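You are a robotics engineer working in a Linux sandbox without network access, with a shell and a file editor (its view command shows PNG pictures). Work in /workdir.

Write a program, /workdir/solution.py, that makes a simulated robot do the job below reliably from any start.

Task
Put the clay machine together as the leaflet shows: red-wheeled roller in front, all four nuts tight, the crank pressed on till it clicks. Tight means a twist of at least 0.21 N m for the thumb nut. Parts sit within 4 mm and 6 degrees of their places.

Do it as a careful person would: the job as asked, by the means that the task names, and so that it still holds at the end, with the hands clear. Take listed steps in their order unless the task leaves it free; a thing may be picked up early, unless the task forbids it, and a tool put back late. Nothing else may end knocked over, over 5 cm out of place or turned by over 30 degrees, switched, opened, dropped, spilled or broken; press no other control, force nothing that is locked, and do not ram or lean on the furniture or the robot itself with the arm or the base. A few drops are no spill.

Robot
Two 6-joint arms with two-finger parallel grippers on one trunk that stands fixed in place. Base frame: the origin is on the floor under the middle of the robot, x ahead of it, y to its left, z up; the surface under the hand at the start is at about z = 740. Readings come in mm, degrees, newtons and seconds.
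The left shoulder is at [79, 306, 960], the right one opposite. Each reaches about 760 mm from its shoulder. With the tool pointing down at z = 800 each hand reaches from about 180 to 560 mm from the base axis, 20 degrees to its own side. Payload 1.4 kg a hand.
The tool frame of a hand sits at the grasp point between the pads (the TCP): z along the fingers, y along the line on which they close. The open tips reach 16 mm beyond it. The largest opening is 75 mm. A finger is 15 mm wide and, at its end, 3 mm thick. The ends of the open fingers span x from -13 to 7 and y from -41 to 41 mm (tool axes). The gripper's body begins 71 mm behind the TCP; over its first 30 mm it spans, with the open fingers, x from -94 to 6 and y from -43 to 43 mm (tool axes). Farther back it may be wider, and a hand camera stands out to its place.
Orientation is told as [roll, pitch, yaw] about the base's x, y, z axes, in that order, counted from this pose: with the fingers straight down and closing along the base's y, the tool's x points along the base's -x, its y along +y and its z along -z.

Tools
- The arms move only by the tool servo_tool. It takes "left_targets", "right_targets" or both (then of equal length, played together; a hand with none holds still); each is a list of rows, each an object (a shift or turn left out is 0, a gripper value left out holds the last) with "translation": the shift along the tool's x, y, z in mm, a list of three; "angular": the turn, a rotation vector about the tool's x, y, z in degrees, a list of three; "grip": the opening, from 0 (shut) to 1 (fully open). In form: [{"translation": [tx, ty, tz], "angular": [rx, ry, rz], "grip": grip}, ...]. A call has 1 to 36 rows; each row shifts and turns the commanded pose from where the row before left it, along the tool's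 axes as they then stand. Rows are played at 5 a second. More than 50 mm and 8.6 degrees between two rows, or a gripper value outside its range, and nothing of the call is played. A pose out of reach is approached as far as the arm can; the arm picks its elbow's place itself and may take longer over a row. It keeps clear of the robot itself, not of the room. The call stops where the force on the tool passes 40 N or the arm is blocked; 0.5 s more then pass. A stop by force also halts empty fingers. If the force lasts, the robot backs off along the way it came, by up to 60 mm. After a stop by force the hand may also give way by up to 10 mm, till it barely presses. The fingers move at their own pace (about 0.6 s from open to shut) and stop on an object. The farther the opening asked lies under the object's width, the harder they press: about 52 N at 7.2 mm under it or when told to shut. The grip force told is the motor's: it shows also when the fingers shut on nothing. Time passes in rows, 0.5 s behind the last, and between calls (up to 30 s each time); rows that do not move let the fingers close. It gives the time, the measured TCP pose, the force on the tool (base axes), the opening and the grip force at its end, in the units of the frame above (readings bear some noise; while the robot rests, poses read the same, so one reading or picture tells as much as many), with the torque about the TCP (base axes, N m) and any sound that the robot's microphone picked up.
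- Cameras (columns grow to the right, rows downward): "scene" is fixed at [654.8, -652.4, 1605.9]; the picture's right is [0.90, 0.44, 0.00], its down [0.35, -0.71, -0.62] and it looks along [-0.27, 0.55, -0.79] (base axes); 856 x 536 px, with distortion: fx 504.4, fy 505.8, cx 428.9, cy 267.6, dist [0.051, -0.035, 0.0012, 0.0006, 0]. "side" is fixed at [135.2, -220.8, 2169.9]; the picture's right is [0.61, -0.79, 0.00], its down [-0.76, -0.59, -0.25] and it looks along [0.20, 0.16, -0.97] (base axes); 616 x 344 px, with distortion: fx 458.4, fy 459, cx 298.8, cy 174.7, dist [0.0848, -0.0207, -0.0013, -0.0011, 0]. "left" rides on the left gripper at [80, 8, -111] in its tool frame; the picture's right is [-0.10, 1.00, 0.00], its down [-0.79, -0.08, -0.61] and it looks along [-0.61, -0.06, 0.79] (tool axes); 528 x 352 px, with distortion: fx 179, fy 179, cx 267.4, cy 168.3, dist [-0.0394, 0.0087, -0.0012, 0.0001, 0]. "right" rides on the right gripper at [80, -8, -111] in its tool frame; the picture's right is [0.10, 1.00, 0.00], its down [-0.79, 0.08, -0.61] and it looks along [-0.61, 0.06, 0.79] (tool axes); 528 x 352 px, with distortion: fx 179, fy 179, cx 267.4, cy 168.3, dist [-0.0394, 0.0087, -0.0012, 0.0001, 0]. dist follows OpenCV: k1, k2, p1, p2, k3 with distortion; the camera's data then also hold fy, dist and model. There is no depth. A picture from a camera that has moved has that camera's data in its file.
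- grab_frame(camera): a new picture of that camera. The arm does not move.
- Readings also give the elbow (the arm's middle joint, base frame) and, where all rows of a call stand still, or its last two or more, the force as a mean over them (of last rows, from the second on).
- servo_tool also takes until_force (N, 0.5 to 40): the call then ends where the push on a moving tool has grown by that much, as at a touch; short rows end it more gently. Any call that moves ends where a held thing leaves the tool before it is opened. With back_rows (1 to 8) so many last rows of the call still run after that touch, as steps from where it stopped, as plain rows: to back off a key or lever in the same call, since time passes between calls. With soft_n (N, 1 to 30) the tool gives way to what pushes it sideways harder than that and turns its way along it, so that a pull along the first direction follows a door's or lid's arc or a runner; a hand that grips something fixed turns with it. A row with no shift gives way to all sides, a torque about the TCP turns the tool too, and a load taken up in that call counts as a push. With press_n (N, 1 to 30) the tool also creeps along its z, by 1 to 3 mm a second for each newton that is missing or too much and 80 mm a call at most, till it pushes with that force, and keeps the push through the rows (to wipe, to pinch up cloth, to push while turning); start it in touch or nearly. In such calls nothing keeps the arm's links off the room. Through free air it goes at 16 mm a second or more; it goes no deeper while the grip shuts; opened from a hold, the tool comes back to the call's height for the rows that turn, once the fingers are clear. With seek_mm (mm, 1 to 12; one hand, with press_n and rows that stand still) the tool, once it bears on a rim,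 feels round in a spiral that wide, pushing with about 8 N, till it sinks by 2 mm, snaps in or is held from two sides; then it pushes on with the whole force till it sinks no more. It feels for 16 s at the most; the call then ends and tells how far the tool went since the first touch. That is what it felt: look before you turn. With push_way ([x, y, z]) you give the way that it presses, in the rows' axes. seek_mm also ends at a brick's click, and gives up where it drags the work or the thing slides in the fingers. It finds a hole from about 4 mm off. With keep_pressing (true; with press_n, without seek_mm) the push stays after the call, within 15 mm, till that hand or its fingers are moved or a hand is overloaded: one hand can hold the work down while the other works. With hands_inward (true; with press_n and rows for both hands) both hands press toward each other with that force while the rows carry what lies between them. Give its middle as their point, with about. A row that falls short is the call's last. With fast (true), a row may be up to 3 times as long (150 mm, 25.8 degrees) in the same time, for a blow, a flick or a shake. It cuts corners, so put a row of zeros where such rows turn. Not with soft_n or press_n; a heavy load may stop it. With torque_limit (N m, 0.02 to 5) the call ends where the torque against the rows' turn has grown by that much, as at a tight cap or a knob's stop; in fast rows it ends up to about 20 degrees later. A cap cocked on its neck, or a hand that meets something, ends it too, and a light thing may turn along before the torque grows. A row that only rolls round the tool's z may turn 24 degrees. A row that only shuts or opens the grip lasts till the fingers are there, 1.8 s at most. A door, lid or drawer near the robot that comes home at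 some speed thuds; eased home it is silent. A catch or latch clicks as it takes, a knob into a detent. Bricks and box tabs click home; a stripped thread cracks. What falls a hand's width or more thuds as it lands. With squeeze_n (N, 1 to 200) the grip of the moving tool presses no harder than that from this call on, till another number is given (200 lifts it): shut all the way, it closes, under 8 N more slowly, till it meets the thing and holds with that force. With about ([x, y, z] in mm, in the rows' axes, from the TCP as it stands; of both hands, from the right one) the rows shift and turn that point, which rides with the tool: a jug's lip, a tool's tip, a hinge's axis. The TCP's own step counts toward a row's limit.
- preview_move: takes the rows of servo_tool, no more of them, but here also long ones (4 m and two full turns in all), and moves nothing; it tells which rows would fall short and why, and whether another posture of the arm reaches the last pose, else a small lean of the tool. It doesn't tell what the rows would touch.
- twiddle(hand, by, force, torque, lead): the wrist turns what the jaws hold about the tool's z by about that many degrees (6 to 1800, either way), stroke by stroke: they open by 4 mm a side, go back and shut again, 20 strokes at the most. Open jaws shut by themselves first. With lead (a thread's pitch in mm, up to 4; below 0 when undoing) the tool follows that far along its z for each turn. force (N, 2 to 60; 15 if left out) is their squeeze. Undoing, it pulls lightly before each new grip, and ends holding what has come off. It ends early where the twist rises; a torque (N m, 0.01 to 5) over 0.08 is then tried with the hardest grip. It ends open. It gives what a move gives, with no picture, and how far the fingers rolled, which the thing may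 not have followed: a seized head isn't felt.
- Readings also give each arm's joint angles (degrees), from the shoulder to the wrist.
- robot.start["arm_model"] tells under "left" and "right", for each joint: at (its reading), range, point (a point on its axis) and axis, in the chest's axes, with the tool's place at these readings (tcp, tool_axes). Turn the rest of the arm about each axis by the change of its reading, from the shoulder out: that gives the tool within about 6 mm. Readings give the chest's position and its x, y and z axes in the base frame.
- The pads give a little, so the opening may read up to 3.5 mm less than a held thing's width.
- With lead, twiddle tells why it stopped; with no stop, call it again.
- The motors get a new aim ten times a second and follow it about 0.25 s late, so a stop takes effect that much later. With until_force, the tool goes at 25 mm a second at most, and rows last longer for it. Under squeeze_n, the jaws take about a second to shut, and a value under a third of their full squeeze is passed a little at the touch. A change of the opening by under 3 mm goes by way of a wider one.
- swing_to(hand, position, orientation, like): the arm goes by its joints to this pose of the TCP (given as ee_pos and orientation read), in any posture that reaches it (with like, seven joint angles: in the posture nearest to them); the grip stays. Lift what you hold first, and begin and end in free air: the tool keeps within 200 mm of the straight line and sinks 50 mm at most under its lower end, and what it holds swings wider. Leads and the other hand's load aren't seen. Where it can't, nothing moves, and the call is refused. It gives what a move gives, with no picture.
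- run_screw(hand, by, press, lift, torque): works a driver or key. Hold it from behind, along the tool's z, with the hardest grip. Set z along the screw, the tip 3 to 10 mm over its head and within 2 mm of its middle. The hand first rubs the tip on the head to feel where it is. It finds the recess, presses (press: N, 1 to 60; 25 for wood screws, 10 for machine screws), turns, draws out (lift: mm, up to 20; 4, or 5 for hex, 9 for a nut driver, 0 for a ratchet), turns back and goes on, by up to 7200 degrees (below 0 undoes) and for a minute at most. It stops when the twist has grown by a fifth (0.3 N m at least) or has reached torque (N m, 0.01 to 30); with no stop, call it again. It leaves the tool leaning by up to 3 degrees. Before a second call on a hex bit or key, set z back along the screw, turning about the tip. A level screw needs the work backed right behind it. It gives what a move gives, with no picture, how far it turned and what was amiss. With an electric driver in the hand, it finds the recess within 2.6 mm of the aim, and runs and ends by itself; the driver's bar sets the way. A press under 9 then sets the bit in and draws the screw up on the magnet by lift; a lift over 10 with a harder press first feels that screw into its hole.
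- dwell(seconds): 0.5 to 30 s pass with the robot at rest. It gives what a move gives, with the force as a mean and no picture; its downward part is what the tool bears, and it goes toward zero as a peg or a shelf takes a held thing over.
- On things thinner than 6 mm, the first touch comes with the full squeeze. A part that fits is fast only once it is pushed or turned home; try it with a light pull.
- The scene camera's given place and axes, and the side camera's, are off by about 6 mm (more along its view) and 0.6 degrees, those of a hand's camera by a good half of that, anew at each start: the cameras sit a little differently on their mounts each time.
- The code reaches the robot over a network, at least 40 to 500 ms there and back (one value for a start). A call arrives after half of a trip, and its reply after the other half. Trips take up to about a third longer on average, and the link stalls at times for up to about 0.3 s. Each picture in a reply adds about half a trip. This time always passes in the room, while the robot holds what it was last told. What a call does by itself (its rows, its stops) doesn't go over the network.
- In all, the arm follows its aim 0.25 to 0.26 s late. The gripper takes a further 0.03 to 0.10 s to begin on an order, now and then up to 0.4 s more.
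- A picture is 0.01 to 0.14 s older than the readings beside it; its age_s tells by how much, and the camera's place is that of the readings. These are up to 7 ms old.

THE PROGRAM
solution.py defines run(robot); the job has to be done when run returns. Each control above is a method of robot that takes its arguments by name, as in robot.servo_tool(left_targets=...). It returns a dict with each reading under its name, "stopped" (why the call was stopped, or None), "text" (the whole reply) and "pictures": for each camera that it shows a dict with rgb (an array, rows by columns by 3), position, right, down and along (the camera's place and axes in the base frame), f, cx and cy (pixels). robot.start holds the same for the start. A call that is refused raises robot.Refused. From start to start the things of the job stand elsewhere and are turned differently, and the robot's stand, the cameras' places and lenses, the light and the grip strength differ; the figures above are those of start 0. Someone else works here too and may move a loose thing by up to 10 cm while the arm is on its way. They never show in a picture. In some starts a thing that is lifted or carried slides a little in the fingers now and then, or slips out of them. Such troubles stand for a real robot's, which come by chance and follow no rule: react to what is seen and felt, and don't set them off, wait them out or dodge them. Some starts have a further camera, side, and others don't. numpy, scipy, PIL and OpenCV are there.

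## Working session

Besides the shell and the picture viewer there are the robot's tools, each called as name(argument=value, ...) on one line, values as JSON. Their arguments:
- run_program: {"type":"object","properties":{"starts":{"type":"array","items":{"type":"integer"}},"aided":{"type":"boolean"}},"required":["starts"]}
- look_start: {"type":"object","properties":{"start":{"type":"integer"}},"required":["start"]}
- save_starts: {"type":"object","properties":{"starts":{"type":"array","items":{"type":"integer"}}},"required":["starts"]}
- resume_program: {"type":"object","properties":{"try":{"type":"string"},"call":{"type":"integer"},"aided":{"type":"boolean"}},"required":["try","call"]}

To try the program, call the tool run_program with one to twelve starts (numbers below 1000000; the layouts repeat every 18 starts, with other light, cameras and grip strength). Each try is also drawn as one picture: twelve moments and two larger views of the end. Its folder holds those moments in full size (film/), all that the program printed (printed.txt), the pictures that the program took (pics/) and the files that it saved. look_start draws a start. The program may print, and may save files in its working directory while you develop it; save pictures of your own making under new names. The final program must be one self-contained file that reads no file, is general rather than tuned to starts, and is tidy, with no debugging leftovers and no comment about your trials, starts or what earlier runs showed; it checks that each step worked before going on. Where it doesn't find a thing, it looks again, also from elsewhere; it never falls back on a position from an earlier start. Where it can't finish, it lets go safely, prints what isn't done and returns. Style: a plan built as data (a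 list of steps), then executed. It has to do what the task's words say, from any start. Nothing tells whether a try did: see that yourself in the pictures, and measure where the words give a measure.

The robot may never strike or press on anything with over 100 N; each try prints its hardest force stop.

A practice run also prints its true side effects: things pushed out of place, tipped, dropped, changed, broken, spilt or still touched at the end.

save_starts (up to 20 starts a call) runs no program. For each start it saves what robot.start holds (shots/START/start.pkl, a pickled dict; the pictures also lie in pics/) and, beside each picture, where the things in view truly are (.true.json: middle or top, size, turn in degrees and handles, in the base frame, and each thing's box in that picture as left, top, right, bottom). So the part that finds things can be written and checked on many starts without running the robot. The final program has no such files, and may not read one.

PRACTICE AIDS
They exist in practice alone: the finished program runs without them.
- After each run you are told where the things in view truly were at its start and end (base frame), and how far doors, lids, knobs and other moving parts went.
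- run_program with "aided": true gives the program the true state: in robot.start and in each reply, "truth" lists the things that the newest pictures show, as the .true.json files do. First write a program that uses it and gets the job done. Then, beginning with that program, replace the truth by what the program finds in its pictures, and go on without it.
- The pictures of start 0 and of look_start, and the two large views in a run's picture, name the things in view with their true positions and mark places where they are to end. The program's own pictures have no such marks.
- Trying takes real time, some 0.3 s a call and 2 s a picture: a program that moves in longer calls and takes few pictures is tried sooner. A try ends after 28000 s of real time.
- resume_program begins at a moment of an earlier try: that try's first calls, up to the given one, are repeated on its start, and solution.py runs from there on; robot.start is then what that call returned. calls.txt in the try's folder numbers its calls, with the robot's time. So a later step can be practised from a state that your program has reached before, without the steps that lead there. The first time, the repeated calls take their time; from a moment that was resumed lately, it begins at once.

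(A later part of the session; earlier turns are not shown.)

```bash
cd /workdir; cat src/32_calibration.py src/35_finding.py src/40_hand.py
```

```text
# ---------------------------------------------------------------- where the hand truly is

class Calibration:
    """Learns, from sightings of the machine's frame, how one arm differs from its readings.

    The unknowns are the place of the arm's base, each joint's offset, scale and play, and the tool's seat.
    """

    BASE, OFFSET, SCALE, PLAY, SEAT = (slice(6 * i, 6 * i + 6) for i in range(5))
    USUAL = np.r_[np.zeros(12), [0.008, 0.01, 0.005, 0, 0, 0], [-0.18, -0.08, 0, 0, -0.08, -0.12], np.zeros(6)]
    SPREAD = np.r_[spread([11, 11, 7], [0.3, 0.3, 0.8]), [1.2, 1.2, 1.2, 4, 4, 4], [0.008] * 6,
                   [0.1, 0.06, 0.03, 0.05, 0.1, 0.1], spread(0.8, 0.3)]

    def __init__(self, linkage, pivot):
        self.linkage, self.pivot = linkage, pivot
        self.levers = np.radians(linkage.jacobian(linkage.zero)[:3])
        self.values = self.USUAL.copy()
        self.covariance = np.diag(self.SPREAD ** 2)
        self.sightings = []

    def stand(self, values=None):
        """Where the robot's own base frame lies."""
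        return self.pivot @ nudge((self.values if values is None else values)[self.BASE]) @ inverse(self.pivot)

    def ends(self, values):
        """The base's and the seat's corrections; the base takes back most of what the offsets shift the tool by."""
        return pose(-self.levers @ values[self.OFFSET]) @ self.stand(values), nudge(values[self.SEAT])

    def true_angles(self, angles, slack, values):
        return (angles + values[self.OFFSET] + values[self.SCALE] * (angles - self.linkage.zero)
                + values[self.PLAY] * slack)

    def tool(self, angles, slack=0, values=None):
        """The tool's true pose for read joint angles; slack tells on which side each joint's play lies."""
        values = self.values if values is None else values
        base, seat = self.ends(values)
        return base @ self.linkage.forward(self.true_angles(angles, slack, values)) @ seat

    def angles(self, tool, slack=0):
        """The joint readings at which the tool truly has the given pose."""
        values, zero = self.values, self.linkage.zero
        base, seat = self.ends(values)
        true = self.linkage.solve(inverse(base) @ tool @ inverse(seat))
        return zero + (true - zero - values[self.OFFSET] - values[self.PLAY] * slack) / (1 + values[self.SCALE])

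    def slopes(self, angles, slack, held):
        """Where things at the poses held (tool axes) lie, and how that changes with each unknown."""
        places = self.tool(angles, slack) @ held
        backs = np.linalg.inv(places)
        changes = [as_six(backs @ self.tool(angles, slack, self.values + step) @ held) / step.sum()
                   for step in np.diag(self.SPREAD * 1e-3)]
        return places, np.stack(changes, -1)

    def doubt(self, angles, slack, held):
        """The covariance, in its own axes, of the place of a thing that is seen from the tool."""
        slope = self.slopes(angles, slack, held)[1]
        return slope @ self.covariance @ slope.T + self.jitter(slope)

    def jitter(self, slopes):
        loose = 0.07 * slopes[..., self.OFFSET]
        return loose @ np.swapaxes(loose, -1, -2) + np.diag(spread(0.3, 0.06) ** 2)

    def learn(self, angles, slack, held, covariance, place):
        """Takes in that a thing at a known place was seen at the pose held, in the tool's axes."""
        self.sightings.append((angles, slack, held, 3 * covariance, inverse(place)))
        angles, slack, held, covariances, backs = map(np.array, zip(*self.sightings))
        trust = np.ones(len(angles))
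        for round_ in range(5):
            places, slopes = self.slopes(angles, slack, held)
            misses = as_six(backs @ places)
            weights = np.linalg.inv(covariances + self.jitter(slopes))
            if round_ > 1:
                trust = 1 / (1 + np.einsum("ni,nij,nj->n", misses, weights, misses) / 15)
            weighted = trust[:, None, None] * np.swapaxes(slopes, 1, 2) @ weights
            self.covariance = np.linalg.inv((weighted @ slopes).sum(0) + np.diag(self.SPREAD ** -2))
            pull = np.einsum("nij,nj->i", weighted, misses) + (self.values - self.USUAL) / self.SPREAD ** 2
            self.values = self.values - self.covariance @ pull
# ---------------------------------------------------------------- finding things on the table

def table_search(view, shape, centre, reach, yaws, keep=2):
    """The most promising level places of a shape near a point."""
    back = inverse(view.camera)
    step = 2.2 * carry(back, centre)[2] / view.focal[0]
    grid = lattice(span(reach, step), span(reach, step), [0])
    found = []
    for yaw in yaws:
        place = back @ flat_pose(*centre, yaw)
        points, tangents = view.visible_edges(shape, place)
        if len(points) >= 12:
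            some = thin_out(len(points), 120)
            seen = carry(place, points[some])
            normals = view.normals(seen, tangents[some] @ place[:3, :3].T)
            scores = in_lots(lambda lot: view.edge_score(view.project(seen + lot[:, None]), normals, 2.0), grid @ back[:3, :3].T)
            found.append((scores.max(), flat_pose(*(centre + grid[scores.argmax()]), yaw)))
    return [place for _, place in sorted(found, key=lambda pair: -pair[0])[:keep]]


def frames_in(view):
    """Places at which the frame fits the teal patches of a picture, each with its score."""
    red, green, blue = np.moveaxis(view.rgb.astype(float), -1, 0)
    teal = (green - red > 0.22 * green + 3) & (blue > 0.7 * green) & (blue < 1.25 * green)
    teal = cv2.morphologyEx(teal.astype(np.uint8) * view.free, cv2.MORPH_CLOSE, np.ones((3, 3)))
    _, _, sizes, middles = cv2.connectedComponentsWithStats(teal)
    for patch in 1 + np.argsort(-sizes[1:, cv2.CC_STAT_AREA])[:3]:
        ray, eye = view.camera[:3, :3] @ view.rays(middles[patch])[0], view.camera[:3, 3]
        centre = eye + ray * (TABLE + 25 - eye[2]) / ray[2] - 25 * EZ
        if ray[2] < 0 and np.hypot(*centre[:2]) < 850:
            for guess in table_search(view, FRAME.shape, centre, 45, np.arange(-70, 71, 5)):
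                for shift in (0, -18, 18):
                    fit = fit_shape(view, FRAME.shape, inverse(view.camera) @ guess @ pose((0, shift, 0)),
                                    spread([20, 20, 1], [0.3, 0.3, 10]))
                    if fit.score > 0.45:
                        yield fit.score, levelled(view.camera @ fit.place, TABLE)


def leaflet_in(views, frame):
    """The place, behind the frame, at which the leaflet's outline fits the pictures best."""
    centre, yaws = carry(frame, (270, 0, 0)), yaw_of(frame) + span(12, 3)
    places = [place for view in views for place in table_search(view, LEAFLET.shape, centre, 170, yaws, 1)]

    def fits(place):
        return [fit_shape(view, LEAFLET.shape, inverse(view.camera) @ place, spread([6, 6, 2], [0.3, 0.3, 2]))
                for view in views]

    best = max(map(fits, places), key=lambda found: sum(max(fit.support, 0) for fit in found))
    fit, view = max(zip(best, views), key=lambda pair: pair[0].support)
    return levelled(view.camera @ fit.place, TABLE)


def ramp(values, low, high):
    return np.clip((values - low) / (high - low), 0, 1)


def tints_of(view, frame):
    """How clearly each pixel has each of the parts' colours, judged against the table's."""
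    logs = np.log(cv2.GaussianBlur(view.rgb.astype(np.float32), (0, 0), 0.6) + 8)
    ground = carry(inverse(view.camera) @ frame, lattice(np.arange(-220, 170, 8), span(450, 8), [0]))
    ground = ground[view.shows(ground)]
    table = view.sample(logs, view.project(ground)) if len(ground) > 30 else logs[view.free > 0]
    red, green, blue = np.moveaxis(logs - np.median(table, axis=0), -1, 0)
    light, warm, yellow = (red + green + blue) / 3, red - green, green - blue
    plain = ramp(abs(warm), 0.25, 0.12) * ramp(abs(yellow + 0.04), 0.3, 0.16)
    return {"red": ramp(warm, 0.35, 0.6), "blue": ramp(yellow, -0.22, -0.42), "brass": ramp(yellow, 0.32, 0.48),
            "teal": ramp(warm, -0.15, -0.32) * ramp(yellow, -0.35, -0.2), "dark": plain * ramp(light, -0.35, -0.6),
            "pale": plain * ramp(light, -0.1, 0.15), "grey": plain * ramp(light, -1.0, -0.6),
            "table": plain * ramp(abs(light), 0.6, 0.35)}


def paint_share(view, place, colour, spots):
    """How well the picture has a colour at the spots of a part that lies at a place (camera axes)."""
    spots = carry(place, spots)
    spots = spots[view.shows(spots)]
    return view.sample(view.tints[colour], view.project(spots)).mean() if len(spots) else 0.5


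def surround(kind):
    """Spots on the table all around a part."""
    angles, low, high = np.arange(24) * np.pi / 12, kind.shape.low, kind.shape.high
    ring = (low + high)[:2] / 2 + np.c_[np.cos(angles), np.sin(angles)] * ((high - low)[:2] / 2 + 22)
    return np.c_[ring, np.full(len(ring), -kind.rest)]


@cache
def outline_of(kind):
    """Points and directions of a part's outline as it is seen from above."""
    eye = np.array([0, 0, 5000.0])
    points, tangents = kind.shape.contours(eye)
    keep = (abs(points[:, 2] - kind.top) < 1) & (abs(tangents[:, 2]) < 0.5) & ~kind.shape.hides(eye, points)
    some = np.flatnonzero(keep)[thin_out(keep.sum(), 48)]
    return points[some], tangents[some]


def likely_places(view, kind, area, reach):
    """Slides a part's outline and colour over the table as the picture shows it; gives level places, best first.

    The search covers reach (x, y) millimetres to either side of the pose area.
    """
    cell, pad = 3, 38
    rows, columns = (2 * (np.array(reach) // cell + pad) + 1).astype(int)
    grid = lattice((np.arange(rows) - rows // 2) * cell, (np.arange(columns) - columns // 2) * cell, [kind.rest + kind.top])
    plane = inverse(view.camera) @ area
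    seen = carry(plane, grid)
    shown = np.flatnonzero(view.shows(seen) & (np.linalg.norm(seen, axis=1) < 4.5 * view.focal[0]))
    if len(shown) < 100:
        return
    pixels = view.project(seen[shown])
    slopes = [view.project(seen[shown] + plane[:3, axis]) - pixels for axis in (0, 1)]
    layers = np.zeros((9, rows * columns), np.float32)
    for way, angle in enumerate(np.arange(8) * np.pi / 8):
        along = np.cos(angle) * slopes[0] + np.sin(angle) * slopes[1]
        layers[way, shown] = view.edge_score(pixels[:, None], along[:, None, ::-1] * [-1, 1], 1.6)
    layers[8, shown] = view.tints[kind.paint[0]][tuple(np.rint(pixels[:, ::-1]).astype(int).T)]
    layers = layers.reshape(9, rows, columns)

    def gather(ways, points):
        total = np.zeros((rows - 2 * pad, columns - 2 * pad), np.float32)
        for way, (i, j) in zip(ways, np.rint(points[:, :2] / cell).astype(int)):
            total += layers[way, pad + i:rows - pad + i, pad + j:columns - pad + j]
        return total / len(points)

    points, tangents = outline_of(kind)
    step = np.degrees(6 / np.linalg.norm(points[:, :2], axis=1).max())
    best = turned = 0
    for yaw in np.arange(0, 360 / len(kind.turns), step):
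        rotation = turn(EZ, yaw).T
        ways = np.rint(np.arctan2(*(tangents @ rotation)[:, 1::-1].T) * 8 / np.pi).astype(int) % 8
        score = (gather(ways, points @ rotation) + 0.05) * gather([8] * len(points), kind.paint[1] @ rotation)
        best, turned = np.maximum(best, score), np.where(score > best, yaw, turned)
    while best.max() > 0.11:
        i, j = np.unravel_index(best.argmax(), best.shape)
        yield area @ flat_pose(*grid[(i + pad) * columns + j + pad, :2], kind.rest, turned[i, j])
        best[max(i - 6, 0):i + 7, max(j - 6, 0):j + 7] = 0


def parts_in(view, kinds, area, reach, standing):
    """Loose parts that a picture seems to show, each with how convincing it is; standing things may hide them."""
    back = inverse(view.camera)
    screens = [(thing.kind.shape, back @ thing.place) for thing in standing]
    margins = [{LEAFLET: 4, SHOULDERS: -25}.get(thing.kind, -3) for thing in standing]
    for kind in kinds:
        vacant = (place for place in islice(likely_places(view, kind, area, reach), 30)
                  if not any(map(Thing(kind, place).overlaps, standing, margins)))
        for place in islice(vacant, kind.count + 2):
            fit = max((fit_shape(view, kind.shape, back @ place @ flat_pose(0, 0, 0, flip),
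                                 spread([6, 6, 1.5], [0.7, 0.7, 5]), screens)
                       for flip in ((0, 180) if kind is COVER else (0,))), key=lambda fit: fit.support)
            whole = len(view.visible_edges(kind.shape, fit.place, whole=True)[0])
            merit = (fit.score - 0.3) * min(fit.count / (0.8 * whole + 4), 1) ** 2
            merit *= paint_share(view, fit.place, *kind.paint)
            if kind.paint[0] not in ("red", "blue", "teal"):
                merit *= ramp(paint_share(view, fit.place, "table", surround(kind)), 0.3, 0.55)
            if merit > 0.04:
                yield merit, Thing(kind, levelled(view.camera @ fit.place, TABLE + kind.rest))


def alike(a, b):
    """Whether two sightings may be of one and the same part."""
    period = 360 / len(a.kind.turns)
    twist = abs(wrap((yaw_of(a.place) - yaw_of(b.place)) * 360 / period)) * period / 360
    return a.kind is b.kind and a.distance(b.place) < 18 and twist < 12


def agree_on(sightings, wanted):
    """The most convincing parts that do not overlap; wanted gives the number of each kind."""
    groups = []
    for merit, thing in sorted(sightings, key=lambda sighting: -sighting[0]):
        group = next((group for group in groups if alike(group[0][1], thing)), None)
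        if group is None:
            groups.append(group := [])
        group.append((merit, thing))
    chosen = []
    for merit, thing in sorted(((sum(merit * 0.6 ** rank for rank, (merit, _) in enumerate(group)), group[0][1])
                                for group in groups), key=lambda pair: -pair[0]):
        thing.merit = merit  # dev
        room = sum(other.kind is thing.kind for other in chosen) < wanted[thing.kind]
        if merit > 0.13 and room and not any(thing.overlaps(other) for other in chosen):
            chosen.append(thing)
    return chosen
# ---------------------------------------------------------------- a hand with its camera

class Setback(Exception):
    """Something did not go as planned; the step may be tried again."""


class Failure(Exception):
    """The work cannot go on."""


def tool_pose(position, azimuth, pitch=0.0, roll=0.0):
    """The fingers point down, pitched forward toward the azimuth; roll tilts the line on which they close."""
    return pose(position, turn(EZ, azimuth) @ turn(EX, roll) @ turn(EY, -pitch) * [-1, 1, -1])


class Hand:
    """One arm, steered by where its tool truly is."""

    CRUISE = TABLE + 205
    RESERVE = np.array([2.5, 2.5, 7, 2.5, 5, 2.5])

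    def __init__(self, robot, side):
        self.robot, self.side = robot, side
        self.drive = Drive(robot, side)
        self.linkage = self.drive.linkage
        self.calibration = Calibration(self.linkage, pose((500, 0, TABLE)))
        self.parked = np.array([-45, -12, 107, 69, 90, 0.0])
        self.load = self.grip = self.grasped = self.held = None
        view, outline = View(robot.start["pictures"][side]), finger_outline(self.drive.width)
        guess = inverse(view.camera) @ read_pose(robot.start, side)
        fits = [fit_shape(view, outline, guess, spread(3, 0.4), start=s) for s in sweep(view, outline, guess, 3.5, 0)]
        self.mount = max(fits, key=lambda fit: fit.score, default=Fit(guess)).place

    def tool(self):
        return self.calibration.tool(self.drive.angles, self.drive.slack)

    def distance(self, point):
        """How far a point lies from the axis on which the whole arm turns."""
        return np.linalg.norm((point - self.linkage.points[0])[:2])

    def load_place(self):
        return self.tool() @ self.held

    def look(self):
        view = View(self.robot.grab_frame(camera=self.side)["pictures"][self.side])
        view.camera = self.tool() @ inverse(self.mount)
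        view.mask_gripper(self.mount, self.drive.width)
        return view

    def room(self, tools):
        """The degrees that each joint has left at these poses, as it is read and as it truly stands."""
        low, high = self.linkage.limits.T + [[4, 4, 28, 4, 8, 4], [-98, -4, -25, -4, -8, -4]]
        angles = np.array([self.calibration.angles(tools), self.linkage.solve(inverse(self.calibration.stand()) @ tools)])
        return np.minimum(angles - low, high - angles).min(0)

    def strain(self, tools):
        """How near its limits the arm is at these poses: zero at ease, a hundred where a joint's reserve is used up."""
        room = self.room(tools)
        cramped = 2 * np.maximum(1 - room / [32, 8, 20, 8, 8, 8], 0) ** 2
        return (cramped + 100 * np.maximum(-room / self.RESERVE, 0) ** 3).sum(-1)

    def within_reach(self, tool, shift=True):
        """The pose, tilted outward and, if it may shift, drawn in toward the shoulder as far as the arm needs."""
        inward = unit((self.linkage.points[0] - tool[:3, 3]) * [1, 1, 0])
        steps, tilts = lattice(np.arange(-60, 240, 5) if shift else [0], np.arange(0, 41, 2.5)).T
        rotations = Rotation.from_rotvec(np.outer(tilts, np.cross(EZ, inward)), degrees=True).as_matrix()
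        choices = poses(tool[:3, 3] + np.outer(steps, inward), rotations @ tool[:3, :3])
        return choices[np.argmin(self.strain(choices) + abs(steps) / 25 + tilts / (8 if shift else 0.5))]

    def line(self, start, end, pace):
        """Joint angles that take the tool straight from pose to pose, at about pace millimetres a row."""
        first, last = self.calibration.angles(np.array([start, end]))
        count = max(np.linalg.norm(end[:3, 3] - start[:3, 3]) / pace, abs(last - first).max() / 6)
        share = eased(int(count) + 3)[:, None]
        arc = self.calibration.tool(first + share * (last - first))
        straight = start[:3, 3] + share * (end[:3, 3] - start[:3, 3])
        allowed = np.minimum(self.room(arc), 0) - 1
        for bow in np.linspace(0, 1, 6):
            tools = poses(straight + bow * (arc[:, :3, 3] - straight), arc[:, :3, :3])
            if (self.room(tools) > allowed).all():
                break
        return self.calibration.angles(tools, np.clip((last - first) / 0.3, -1, 1))

    def curve(self, tools):
        """Joint angles for a close sequence of poses."""
        return self.calibration.angles(tools, np.clip(np.gradient(self.calibration.angles(tools), axis=0) / 0.1, -1, 1))

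    def move(self, *targets, pace=10.0, opening=None, free=True):
        """Moves straight through the targets, as far as the arm can; tells whether it got there."""
        corners = [self.tool(), *targets]
        return self.drive.follow(np.vstack([self.line(a, b, pace) for a, b in zip(corners, corners[1:])]), opening, free)

    def glide(self, *targets, **manner):
        """Moves straight through targets that have to be reached."""
        if (self.room(np.array(targets)) < -self.RESERVE).any():
            raise Setback(f"the {self.side} arm cannot reach there")
        if not self.move(*targets, **manner):
            raise Setback(f"the {self.side} arm was stopped ({self.drive.reply['stopped']})")

    def rise(self, height):
        """Draws the hand up, the first stretch quite straight."""
        tool = self.tool()
        self.move(self.within_reach(lifted(tool, 25), shift=False), self.within_reach(lifted(tool, height)), pace=8, free=False)

    def travel(self, target, opening=None):
        """Goes to a pose high over everything that stands on the table."""
        hanging = 0 if self.load is None else target[2, 3] - carry(target @ self.held, self.load.kind.shape.points)[:, 2].min()
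        height = self.CRUISE + max(0, hanging - 35)
        corners = [self.within_reach(lifted(end, height - end[2, 3])) for end in (self.tool(), target)
                   if end[2, 3] < height - 15]
        self.glide(*corners, target, pace=25, opening=opening)

    def park(self):
        self.travel(self.calibration.tool(self.parked))

    def jaws(self, opening):
        """Opens or shuts the fingers; gives the width at which they stand."""
        self.drive.send([self.drive.aim] * 2, {0: opening})
        return self.drive.width

    @contextmanager
    def way_out(self, tool):
        """After a setback in a tight spot, the hand backs out to this pose with what it holds."""
        try:
            yield
        except Setback:
            self.move(tool, free=False)
            raise
```

```bash
cd /workdir; cat src/45_grasps.py src/50_bench.py
```

```text
# ---------------------------------------------------------------- choosing how to take a part

PITCHES = np.arange(-15, 61, 7.5)
IMPOSSIBLE = 40.0
WIDE = 30    # the closing jaws do not square up a part that is wider than this


@dataclass(eq=False)
class Grip:
    """One way to hold a part: the tool's pose in the part's axes, and the hold and pitch that give it."""

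    tool: np.ndarray
    spot: np.ndarray
    azimuth: float
    pitch: float
    width: float
    skew: float

    def askew(self, skew, roll):
        """The tool's pose when turned about the hold by skew and tilted across the jaws by roll."""
        about = pose(self.spot + 5 * EZ, turn(EZ, self.azimuth))
        raised = 0.35 * self.width * abs(np.sin(np.radians(roll)))
        return lifted(about @ pose(rotation=turn(EZ, skew) @ turn(EX, roll)) @ inverse(about) @ self.tool, raised)

    def resembles(self, other):
        return (self.azimuth, self.width) == (other.azimuth, other.width) and abs(self.pitch - other.pitch) < 10


@cache
def grips_of(holds):
    grips = []
    for (spot, azimuth, width, skew), pitch in product(holds, PITCHES):
        tool = tool_pose((0, 0, 0), azimuth, pitch)
        drop = -carry(tool, np.vstack(finger_sections(0, 1)))[:, 2].min()
        tool[:3, 3] = spot + drop * EZ - 0.15 * min(pitch, 45) * turn(EZ, azimuth)[:, 0]
        grips.append(Grip(tool, np.array(spot, float), azimuth, pitch, width, skew))
    return grips


def clearance(points, things):
    return min([30.0, *(thing.gap(points) for thing in things)])


def crowding(gap, wanted):
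    return np.inf if gap < 0.2 * wanted else max(0.0, 1 - gap / wanted) ** 2 * 3


def hidden_share(eye, thing, others):
    """How much of a part other things hide from a camera."""
    points, hidden = carry(thing.place, thing.kind.paint[1]), False
    for other in others:
        if other.kind.shape.high[2] > 50 and other.distance(thing.place) < 200 or other.kind is SHOULDERS:
            back = inverse(other.place)
            hidden = hidden | other.kind.shape.hides(carry(back, eye), carry(back, points), 12 if other.kind is SHOULDERS else 2)
    return np.mean(hidden)


def cheapest(costs, extra, most=40):
    """The lowest sum of a known cost and one that is dear to find out, and its index (None if all are impossible)."""
    best, choice = IMPOSSIBLE, None
    for index in np.argsort(costs)[:most]:
        if costs[index] >= best:
            break
        total = costs[index] + extra(index)
        if total < best:
            best, choice = total, index
    return best, choice


@dataclass(eq=False)
class Way:
    """A tool pose for taking or setting down a part, with the part's place and what speaks against it."""

    cost: float = np.inf
    tool: np.ndarray = None
    place: np.ndarray = None
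    opening: float = 75.0


def way_to_take(hand, thing, grip, others, near=None):
    """The best way to take a lying part with a grip; it keeps close to the pose near, if one is given."""
    kind = thing.kind
    tilts = list(product(span(grip.skew, 9), span(4 if grip.width > WIDE else 8 if kind is COVER else 16, 4)))
    places = np.array([thing.place @ flat_pose(0, 0, 0, angle) for angle in kind.turns])
    tools = (places[:, None] @ np.array([grip.askew(*tilt) for tilt in tilts])).reshape(-1, 4, 4)
    skews, rolls = np.tile(tilts, (len(places), 1)).T
    costs = hand.strain(tools) + (skews / 22) ** 2 + (rolls / 9) ** 2
    costs += 0 if near is None else np.minimum(angle_between(near, tools) / 20, 3)
    needed = grip.width / np.cos(np.radians(skews)) + 24 * abs(np.tan(np.radians(skews)))
    openings = np.minimum(needed + kind.opening, 75).round()

    def crowded(index):
        points = carry(tools[index], gripper_points(openings[index]))
        body = points[np.linalg.norm(points - tools[index, :3, 3], axis=1) > 60]
        cost = crowding(min(clearance(points, others), thing.gap(body), body[:, 2].min() - TABLE), 12)
        if cost < IMPOSSIBLE:
            swung = carry(tools[index] @ inverse(grip.askew(0, rolls[index])), kind.shape.points[::5])
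            cost += 4 * (skews[index] != 0 and clearance(swung, others) < 2)
            cost += 1.5 * hidden_share((lifted(tools[index], 50) @ inverse(hand.mount))[:3, 3], thing, others)
        return cost

    cost, index = cheapest(costs, crowded)
    return Way() if index is None else Way(cost, tools[index], places[index // len(tilts)], openings[index])


def way_to_set(hand, kind, grip, goal, others, rise):
    """The best way to bring a part straight down to its goal from rise mm above it."""
    rolls = np.array([roll for roll in span(kind.lean, 2) if kind is not PAN or abs(roll) > 5])
    places = np.array([goal @ flat_pose(0, 0, 0, angle) for angle in kind.turns])
    tools = (places[:, None] @ np.array([grip.askew(0, roll) for roll in rolls])).reshape(-1, 4, 4)
    costs = np.maximum(hand.strain(tools), hand.strain(lifted(tools, rise))) + np.tile(rolls / 7, len(places)) ** 2

    def crowded(index):
        points = carry(tools[index], gripper_points(round(grip.width + 6)))
        body = points[points[:, 2] > tools[index, 2, 3] + 12]
        return crowding(min(clearance(body, others), body[:, 2].min() - TABLE), 8)

    cost, index = cheapest(costs, crowded)
    return Way() if index is None else Way(cost, tools[index], places[index // len(rolls)])


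@dataclass(eq=False)
class Trip:
    """One trip of a part in one hand; spot is a free place on the table, if it does not go to the machine."""

    cost: float
    hand: Hand = None
    thing: Thing = None
    grip: Grip = None
    spot: np.ndarray = None


def failures(bench, hand, grip):
    """How often the present step has gone wrong with this hand and much the same grip."""
    return sum(trip.hand is hand and trip.grip.resembles(grip) for trip in bench.failed_trips)


def free_spots(thing, others, ground):
    """Level places for a part, within the ground that is known to be table and well clear of other things."""
    low, high = ground.min_bound, ground.max_bound
    height, spots = TABLE + (WHEEL_RADIUS if thing.kind in ROLLERS else thing.kind.rest), []
    for x, y, yaw in lattice(np.arange(low[0], high[0], 30), np.arange(low[1], high[1], 30), np.arange(0, 360, 30)):
        place = flat_pose(x, y, height, yaw)
        outline = carry(place, thing.kind.shape.points[::6])
        if (outline[:, :2] @ ground.equations[:, :2].T + ground.equations[:, 2]).max() < 0:
            if clearance(outline, others) > 22:
                spots.append(place)
    return np.array(spots).reshape(-1, 4, 4)


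def plan_trip(bench, thing, holds, setting):
    """The first trip of the best way to the machine: straight there, or by a stop on the table.

    setting(hand, grip) gives the cost of fitting the part with that grip.
    """
    options, others = list(product(bench.hands, grips_of(holds))), bench.others(thing)
    habit = np.array([((grip.pitch - 20) / 30) ** 2 + np.hypot(*grip.spot[:2]) / 50 + 0.3 * failures(bench, hand, grip) ** 2
                      for hand, grip in options])
    taking = habit + [way_to_take(hand, thing, grip, others).cost for hand, grip in options]
    proper = grips_of(holds)[:len(grips_of(thing.kind.holds))]
    fitting = habit + [setting(hand, grip) if grip in proper else np.inf for hand, grip in options]
    best = np.argmin(taking + fitting)
    direct = Trip(taking[best] + fitting[best], options[best][0], thing, options[best][1])
    spots = free_spots(thing, others, bench.ground) if taking.min() + fitting.min() + 3 < direct.cost else []
    if len(spots) == 0:
        return direct
    there = np.array([hand.strain(spots @ grip.tool) for hand, grip in options])
    first, second = there + taking[:, None], there + fitting[:, None]

    def crowded(index):
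        laid = Thing(thing.kind, spots[index])
        (hand, grip), taker = options[first[:, index].argmin()], options[second[:, index].argmin()]
        points = carry(laid.place @ grip.tool, gripper_points(round(grip.width + 16)))
        return crowding(clearance(points, others), 15) + way_to_take(taker[0], laid, taker[1], others).cost

    distances = np.linalg.norm(spots[:, :2, 3] - thing.place[:2, 3], axis=1)
    cost, index = cheapest(first.min(0) + second.min(0) + distances / 400 + 3, crowded, 120)
    if index is None or cost >= direct.cost:
        return direct
    hand, grip = options[first[:, index].argmin()]
    return Trip(cost, hand, thing, grip, spots[index])
# ---------------------------------------------------------------- keeping track of the table

# Where a hand looks: a point in the machine's axes, then the hand's swing, pitch and distance.
BEARINGS = [((0, 10, 50), 0, 20, 205), ((0, 10, 50), 65, 15, 170), ((0, 10, 50), -60, 20, 170)]
LOOKOUTS = [((x, side * y, 0), 0, pitch, 215) for side in (1, -1) for x, y, pitch in ((0, 260, 0), (-160, 200, -5))]


class Bench:
    """The two hands, and what they know about the things on the table."""

    def __init__(self, robot):
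        self.robot = robot
        self.hands = [Hand(robot, side) for side in ("left", "right")]
        self.fixed, self.things, self.phantoms, self.failed_trips = {}, [], [], []
        self.frame = self.ground = self.trip = None

    def survey(self):
        """Finds the frame, shows it to the hands from several sides, and finds the loose parts."""
        views = self.find_frame()
        self.things = [self.frame, Thing(LEAFLET, leaflet_in(views, self.frame.place), True)]
        views = [view.forget() for view in views]
        self.hands = [hand for hand in self.hands if hand.distance(self.frame.place[:3, 3]) < 760]
        for hand in self.hands:
            for spot in BEARINGS:
                self.look_at(hand, *spot)
            views += [self.look_at(hand, *spot).forget() for spot in LOOKOUTS if self.nearest_hand(spot[0]) is hand]
        shift = sum(hand.calibration.stand()[:3, 3] for hand in self.hands) / (len(self.hands) + 1)
        self.things.append(Thing(SHOULDERS, shifted(self.hands[0].linkage.chest, shift), True))
        self.take_stock(views)
        self.ground = ConvexHull(np.vstack([thing.points()[:, :2] for thing in self.things if thing.kind in (FRAME, *PARTS)]))
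        rollers = [thing.place for thing in self.things if thing.kind in ROLLERS]
        if rollers:
            self.things.append(Thing(ROLLER_REST, flat_pose(*np.mean(rollers, 0)[:2, 3], TABLE, yaw_of(rollers[0])), True))

    def overview(self):
        """New pictures from the cameras that are fixed in the room."""
        views = {name: View(self.robot.grab_frame(camera=name)["pictures"][name]) for name in self.fixed}
        for name, view in views.items():
            view.camera = self.fixed[name]
        return views

    def find_frame(self):
        """Places the frame, and lines the fixed cameras up with it; gives their pictures."""
        views = [(name, View(picture)) for name, picture in self.robot.start["pictures"].items() if name not in ("left", "right")]
        self.fixed = {name: view.camera for name, view in views}
        for hand in self.hands:
            hand.park()
        views += self.overview().items()
        found = [(score, name, place) for name, view in views for score, place in frames_in(view)]
        for hand, heading in product(self.hands, (-30, 0, 35)):
            if not found:
                self.make_way(hand)
                hand.travel(hand.calibration.tool(np.r_[-heading * np.sign(hand.linkage.points[0, 1]), hand.parked[1:]]))
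                found = [(score, hand.side, place) for score, place in frames_in(hand.look())]
        if not found:
            raise Setback("the machine's frame is nowhere to be seen")
        found.sort(key=lambda sighting: -sighting[0])
        self.robot.note(frames=found)  # dev
        self.frame = Thing(FRAME, found[0][2], True)
        for name in self.fixed:
            agreeing = [place for _, camera, place in found if camera == name and self.frame.distance(place) < 60]
            if agreeing:
                self.fixed[name] = self.frame.place @ inverse(agreeing[0]) @ self.fixed[name]
        for name, view in views:
            view.camera = self.fixed[name]
        return [view for _, view in views]

    def others(self, *things):
        """All that stands or lies, but for the given things."""
        return [other for other in self.things if other not in things and all(other is not hand.load for hand in self.hands)]

    def nearest_hand(self, point):
        return min(self.hands, key=lambda hand: hand.distance(carry(self.frame.place, point)))

    def make_way(self, hand=None):
        """Takes the other hand out of the way of this one."""
        for other in self.hands:
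            if other is not hand and abs(other.drive.angles - other.parked)[0] > 3:
                other.park()

    def screens(self, hand, view, *things):
        """What may hide things from a camera, as shapes with their places in the camera's axes."""
        back = inverse(view.camera)
        near = [(other.kind.shape, back @ other.place) for other in self.others(*things)
                if other.kind in (FRAME, *PARTS) and other.distance(things[0].place) < 200]
        return near + ([] if hand.load in (None, *things) else [(hand.load.kind.shape, hand.mount @ hand.held)])

    def refit(self, hand, view, shape, place, screens, sigma):
        """Fits a shape near the place where it is believed to be; sigma is how far it may have moved."""
        guess = inverse(view.camera) @ place
        doubt = hand.calibration.doubt(hand.drive.angles, hand.drive.slack, inverse(hand.mount) @ guess)
        doubt = 4 * doubt + np.diag(sigma ** 2)
        reach = 1.5 * np.degrees(np.sqrt(np.diag(doubt)[:3].max()) / np.linalg.norm(guess[:3, 3]))
        roll = 1.5 * np.degrees(np.sqrt(doubt[5, 5]))
        starts = [guess, *(sweep(view, shape, guess, min(reach, 12), min(roll, 9), screens) if reach > 1.2 else [])]
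        return max((fit_shape(view, shape, guess, doubt, screens, start) for start in starts), key=lambda fit: fit.support)

    def learn(self, hand, view, fit, place, loose=0):
        hand.calibration.learn(hand.drive.angles, hand.drive.slack, inverse(hand.mount) @ fit.place,
                               fit.covariance + loose, place)
        view.camera = hand.tool() @ inverse(hand.mount)

    def observe(self, hand):
        """Takes a picture; where it shows the machine well, that tells where the hand truly is."""
        view = hand.look()
        snug = [thing for thing in self.others() if thing.fitted and thing.kind in (FRAME, BLOCK, KEEPER, BAR)]
        machine = Assembly((thing.kind.shape, inverse(self.frame.place) @ thing.place) for thing in snug)
        fit = self.refit(hand, view, machine, self.frame.place, self.screens(hand, view, *snug), spread(1, 0.3))
        before = hand.tool()  # dev
        if fit.score > 0.42 and fit.count > 80:
            self.learn(hand, view, fit, self.frame.place)
        view.tints = tints_of(view, self.frame.place)
        self.robot.note(frame=(fit.score, fit.count), camera=view.camera, mount=hand.mount, moved=as_six(inverse(before) @ hand.tool()))  # dev
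        return view

    def look_at(self, hand, point, swing, pitch, distance):
        """Takes a picture of a point (machine axes), with the hand swung sideways and pitched forward."""
        point = carry(self.frame.place, point)
        toward = point - hand.linkage.points[0]
        heading = np.degrees(np.arctan2(toward[1], toward[0]))
        self.make_way(hand)
        hand.travel(hand.within_reach(tool_pose(point, heading + swing, pitch) @ pose((-15, 0, -distance))))
        return self.observe(hand)

    def missing(self):
        """How many parts of each kind are not accounted for."""
        counts = {kind: kind.count - sum(thing.kind is kind for thing in self.things) for kind in PARTS}
        return {kind: count for kind, count in counts.items() if count > 0}

    def lying(self, kind, place):
        """The place at which a part lies level there; a roller lies lower when it is off its rest."""
        off_rest = kind in ROLLERS and any(thing.kind is ROLLER_REST and thing.distance(levelled(place, TABLE)) > 40
                                           for thing in self.things)
        return levelled(place, TABLE + (WHEEL_RADIUS if off_rest else kind.rest))

    def take_stock(self, views, near=None):
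        """Looks through pictures for the parts that are not accounted for, all over the table or near a place."""
        area, reach = (self.frame.place @ pose((-20, 0, 0)), (290, 540)) if near is None else (levelled(near, TABLE), (130, 130))
        wanted, sightings = self.missing(), []
        for view in views:
            view.tints = tints_of(view, self.frame.place)
            sightings += parts_in(view, wanted, area, reach, self.others())
            view.forget()
        fresh = [(merit, thing) for merit, thing in sightings if sum(alike(thing, phantom) for phantom in self.phantoms) < 2]
        for thing in agree_on(fresh, wanted):
            thing.place = self.lying(thing.kind, thing.place)
            self.things.append(thing)
        self.robot.note(stock=[(t.kind.name, t.place, t.merit) for t in self.things if t.kind in wanted and not t.fitted])  # dev

    def lose(self, thing, view):
        """Gives up the belief in a thing's place, and looks in a picture whether it lies nearby."""
        self.things.remove(thing)
        self.phantoms.append(thing)
        self.take_stock([view], thing.place)

    def search(self, kind):
        """Looks from one place after another until all parts of a kind are accounted for."""
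        if kind not in self.missing():
            return
        self.make_way()
        views = list(self.overview().values())
        for lost in [phantom for phantom in self.phantoms if phantom.kind is kind][-1:]:
            self.take_stock(views, lost.place)
        for swing, (point, _, pitch, distance) in product((0, 40), LOOKOUTS):
            if kind in self.missing():
                views.append(self.look_at(self.nearest_hand(point), point, swing, pitch, distance).forget())
                if point is LOOKOUTS[-1][0]:
                    self.take_stock(views)
        if kind in self.missing():
            self.phantoms.clear()

    def locate(self, hand, view, thing, sigma):
        """Finds a lying part again in a picture; tells whether it is there, or None where its place is hidden."""
        kind, screens = thing.kind, self.screens(hand, view, thing)
        fit = self.refit(hand, view, kind.shape, thing.place, screens, sigma)
        if kind is COVER:
            reverse = self.refit(hand, view, kind.shape, thing.place @ flat_pose(0, 0, 0, 180), screens, sigma)
            self.robot.note(reverse=(fit.support, reverse.support))  # dev
            fit = reverse if reverse.support > 1.1 * fit.support else fit
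        self.robot.note(part=(kind.name, fit.score, fit.count, view.camera @ fit.place), paint=paint_share(view, fit.place, *kind.paint))  # dev
        hidden = hidden_share(view.camera[:3, 3], thing, self.others(thing))
        self.robot.note(hidden=hidden)  # dev
        if fit.score + 0.15 * paint_share(view, fit.place, *kind.paint) < 0.47 + 0.2 * hidden or fit.count < 25:
            return None if hidden > 0.4 else False
        if kind.gauge is not kind.shape:
            fit = fit_shape(view, kind.gauge, fit.place, spread([3, 3, 3], [2, 2, 2]), screens)
        level = np.diag(spread([99, 99, 0.4], [0.3, 0.3, 60]) ** 2)
        self.learn(hand, view, fit, self.lying(kind, view.camera @ fit.place), level)
        lying = inverse(view.camera) @ self.lying(kind, view.camera @ fit.place)
        fit = fit_shape(view, kind.gauge, lying, spread([4, 4, 0.5], [0.3, 0.3, 2]), screens, fit.place, (1.2, 0.7))
        thing.place = self.lying(kind, view.camera @ fit.place)
        return True

    def check_load(self, hand, view):
        """Sees how the part sits between the pads, where it may have slid or swung."""
        shape, expected = hand.load.kind.gauge, hand.mount @ hand.grasped
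        down = unit(-hand.tool()[2, :3] * (1, 0, 1))
        pads = pose(rotation=np.c_[np.cross(EY, down), EY, down])
        within = inverse(hand.grasped) @ pads
        turned = np.kron(np.eye(2), within[:3, :3])
        turned[:3, 3:] = np.cross(np.eye(3), within[:3, 3]) @ within[:3, :3]
        rock = 2.5 if hand.grip.width > WIDE else 0.6
        firm, loose = (turned @ np.diag(sigma ** 2) @ turned.T
                       for sigma in (spread([0.6, 0.3, 0.6], [rock, 0.5, rock]), spread([3, 0.4, 4], [rock, 7, 2.5])))

        def slide(x, z, swing=0, skew=0):
            return hand.mount @ pads @ pose((x, 0, z), turn(EY, swing) @ turn(EZ, skew)) @ inverse(within)

        def merit(fit):
            drift = as_six(inverse(slide(0, 2)) @ fit.place)
            return fit.support - drift @ np.linalg.solve(loose, drift)

        fit = fit_shape(view, shape, expected, firm, widths=(2, 1.2, 0.7))
        starts = [*lattice([0], (0, 5, 10), (0, -8, 8)), *lattice((-4, 4), (-3, 4)), *lattice([0], (0, 5), [0], (-3, 3))]
        slid = max((fit_shape(view, shape, slide(0, 2), loose, start=slide(*start)) for start in starts), key=merit)
        before = fit  # dev
        if slid.score > 0.35 and merit(slid) > 1.2 * fit.support + 3:
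            fit, hand.grasped = slid, inverse(hand.mount) @ slid.place
        hand.held = inverse(hand.mount) @ fit.place
        self.robot.note(load=(hand.load.kind.name, fit.score, fit.count, hand.held, as_six(inverse(expected) @ fit.place), fit is slid, (before.support, slid.support), as_six(inverse(expected) @ slid.place)))  # dev
        return fit.score > 0.25

    def measure(self, hand, view, thing, perches=()):
        """Fits a part at its seat in the machine, and at the perches (part's axes) where it may have got stuck."""
        guess, screens = inverse(view.camera) @ thing.place, self.screens(hand, view, thing)
        fits = [fit_shape(view, thing.kind.gauge, guess @ perch, spread([1.5, 1.5, 5], [2, 2, 1.5]), screens)
                for perch in (np.eye(4), *perches)]
        return max(fits, key=lambda fit: fit.support * (1.15 if fit is fits[0] else 1))

    def inspect(self, hand, thing, perches):
        """How a part that was let go lies against its seat; looks from other sides if it is not seen at once."""
        point = carry(inverse(self.frame.place), thing.place[:3, 3])
        for swing in (None, 40, -40):
            view = self.observe(hand) if swing is None else self.look_at(hand, point, swing, 15, 130)
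            fit = self.measure(hand, view, thing, perches)
            offset = inverse(thing.place) @ view.camera @ fit.place
            self.robot.note(part=(thing.kind.name, fit.score, fit.count, view.camera @ fit.place), seen=as_six(offset))  # dev
            if fit.score > 0.42:
                return offset
        self.lose(thing, view)
        raise Setback(f"the {thing.kind.name} is not in the machine")
```

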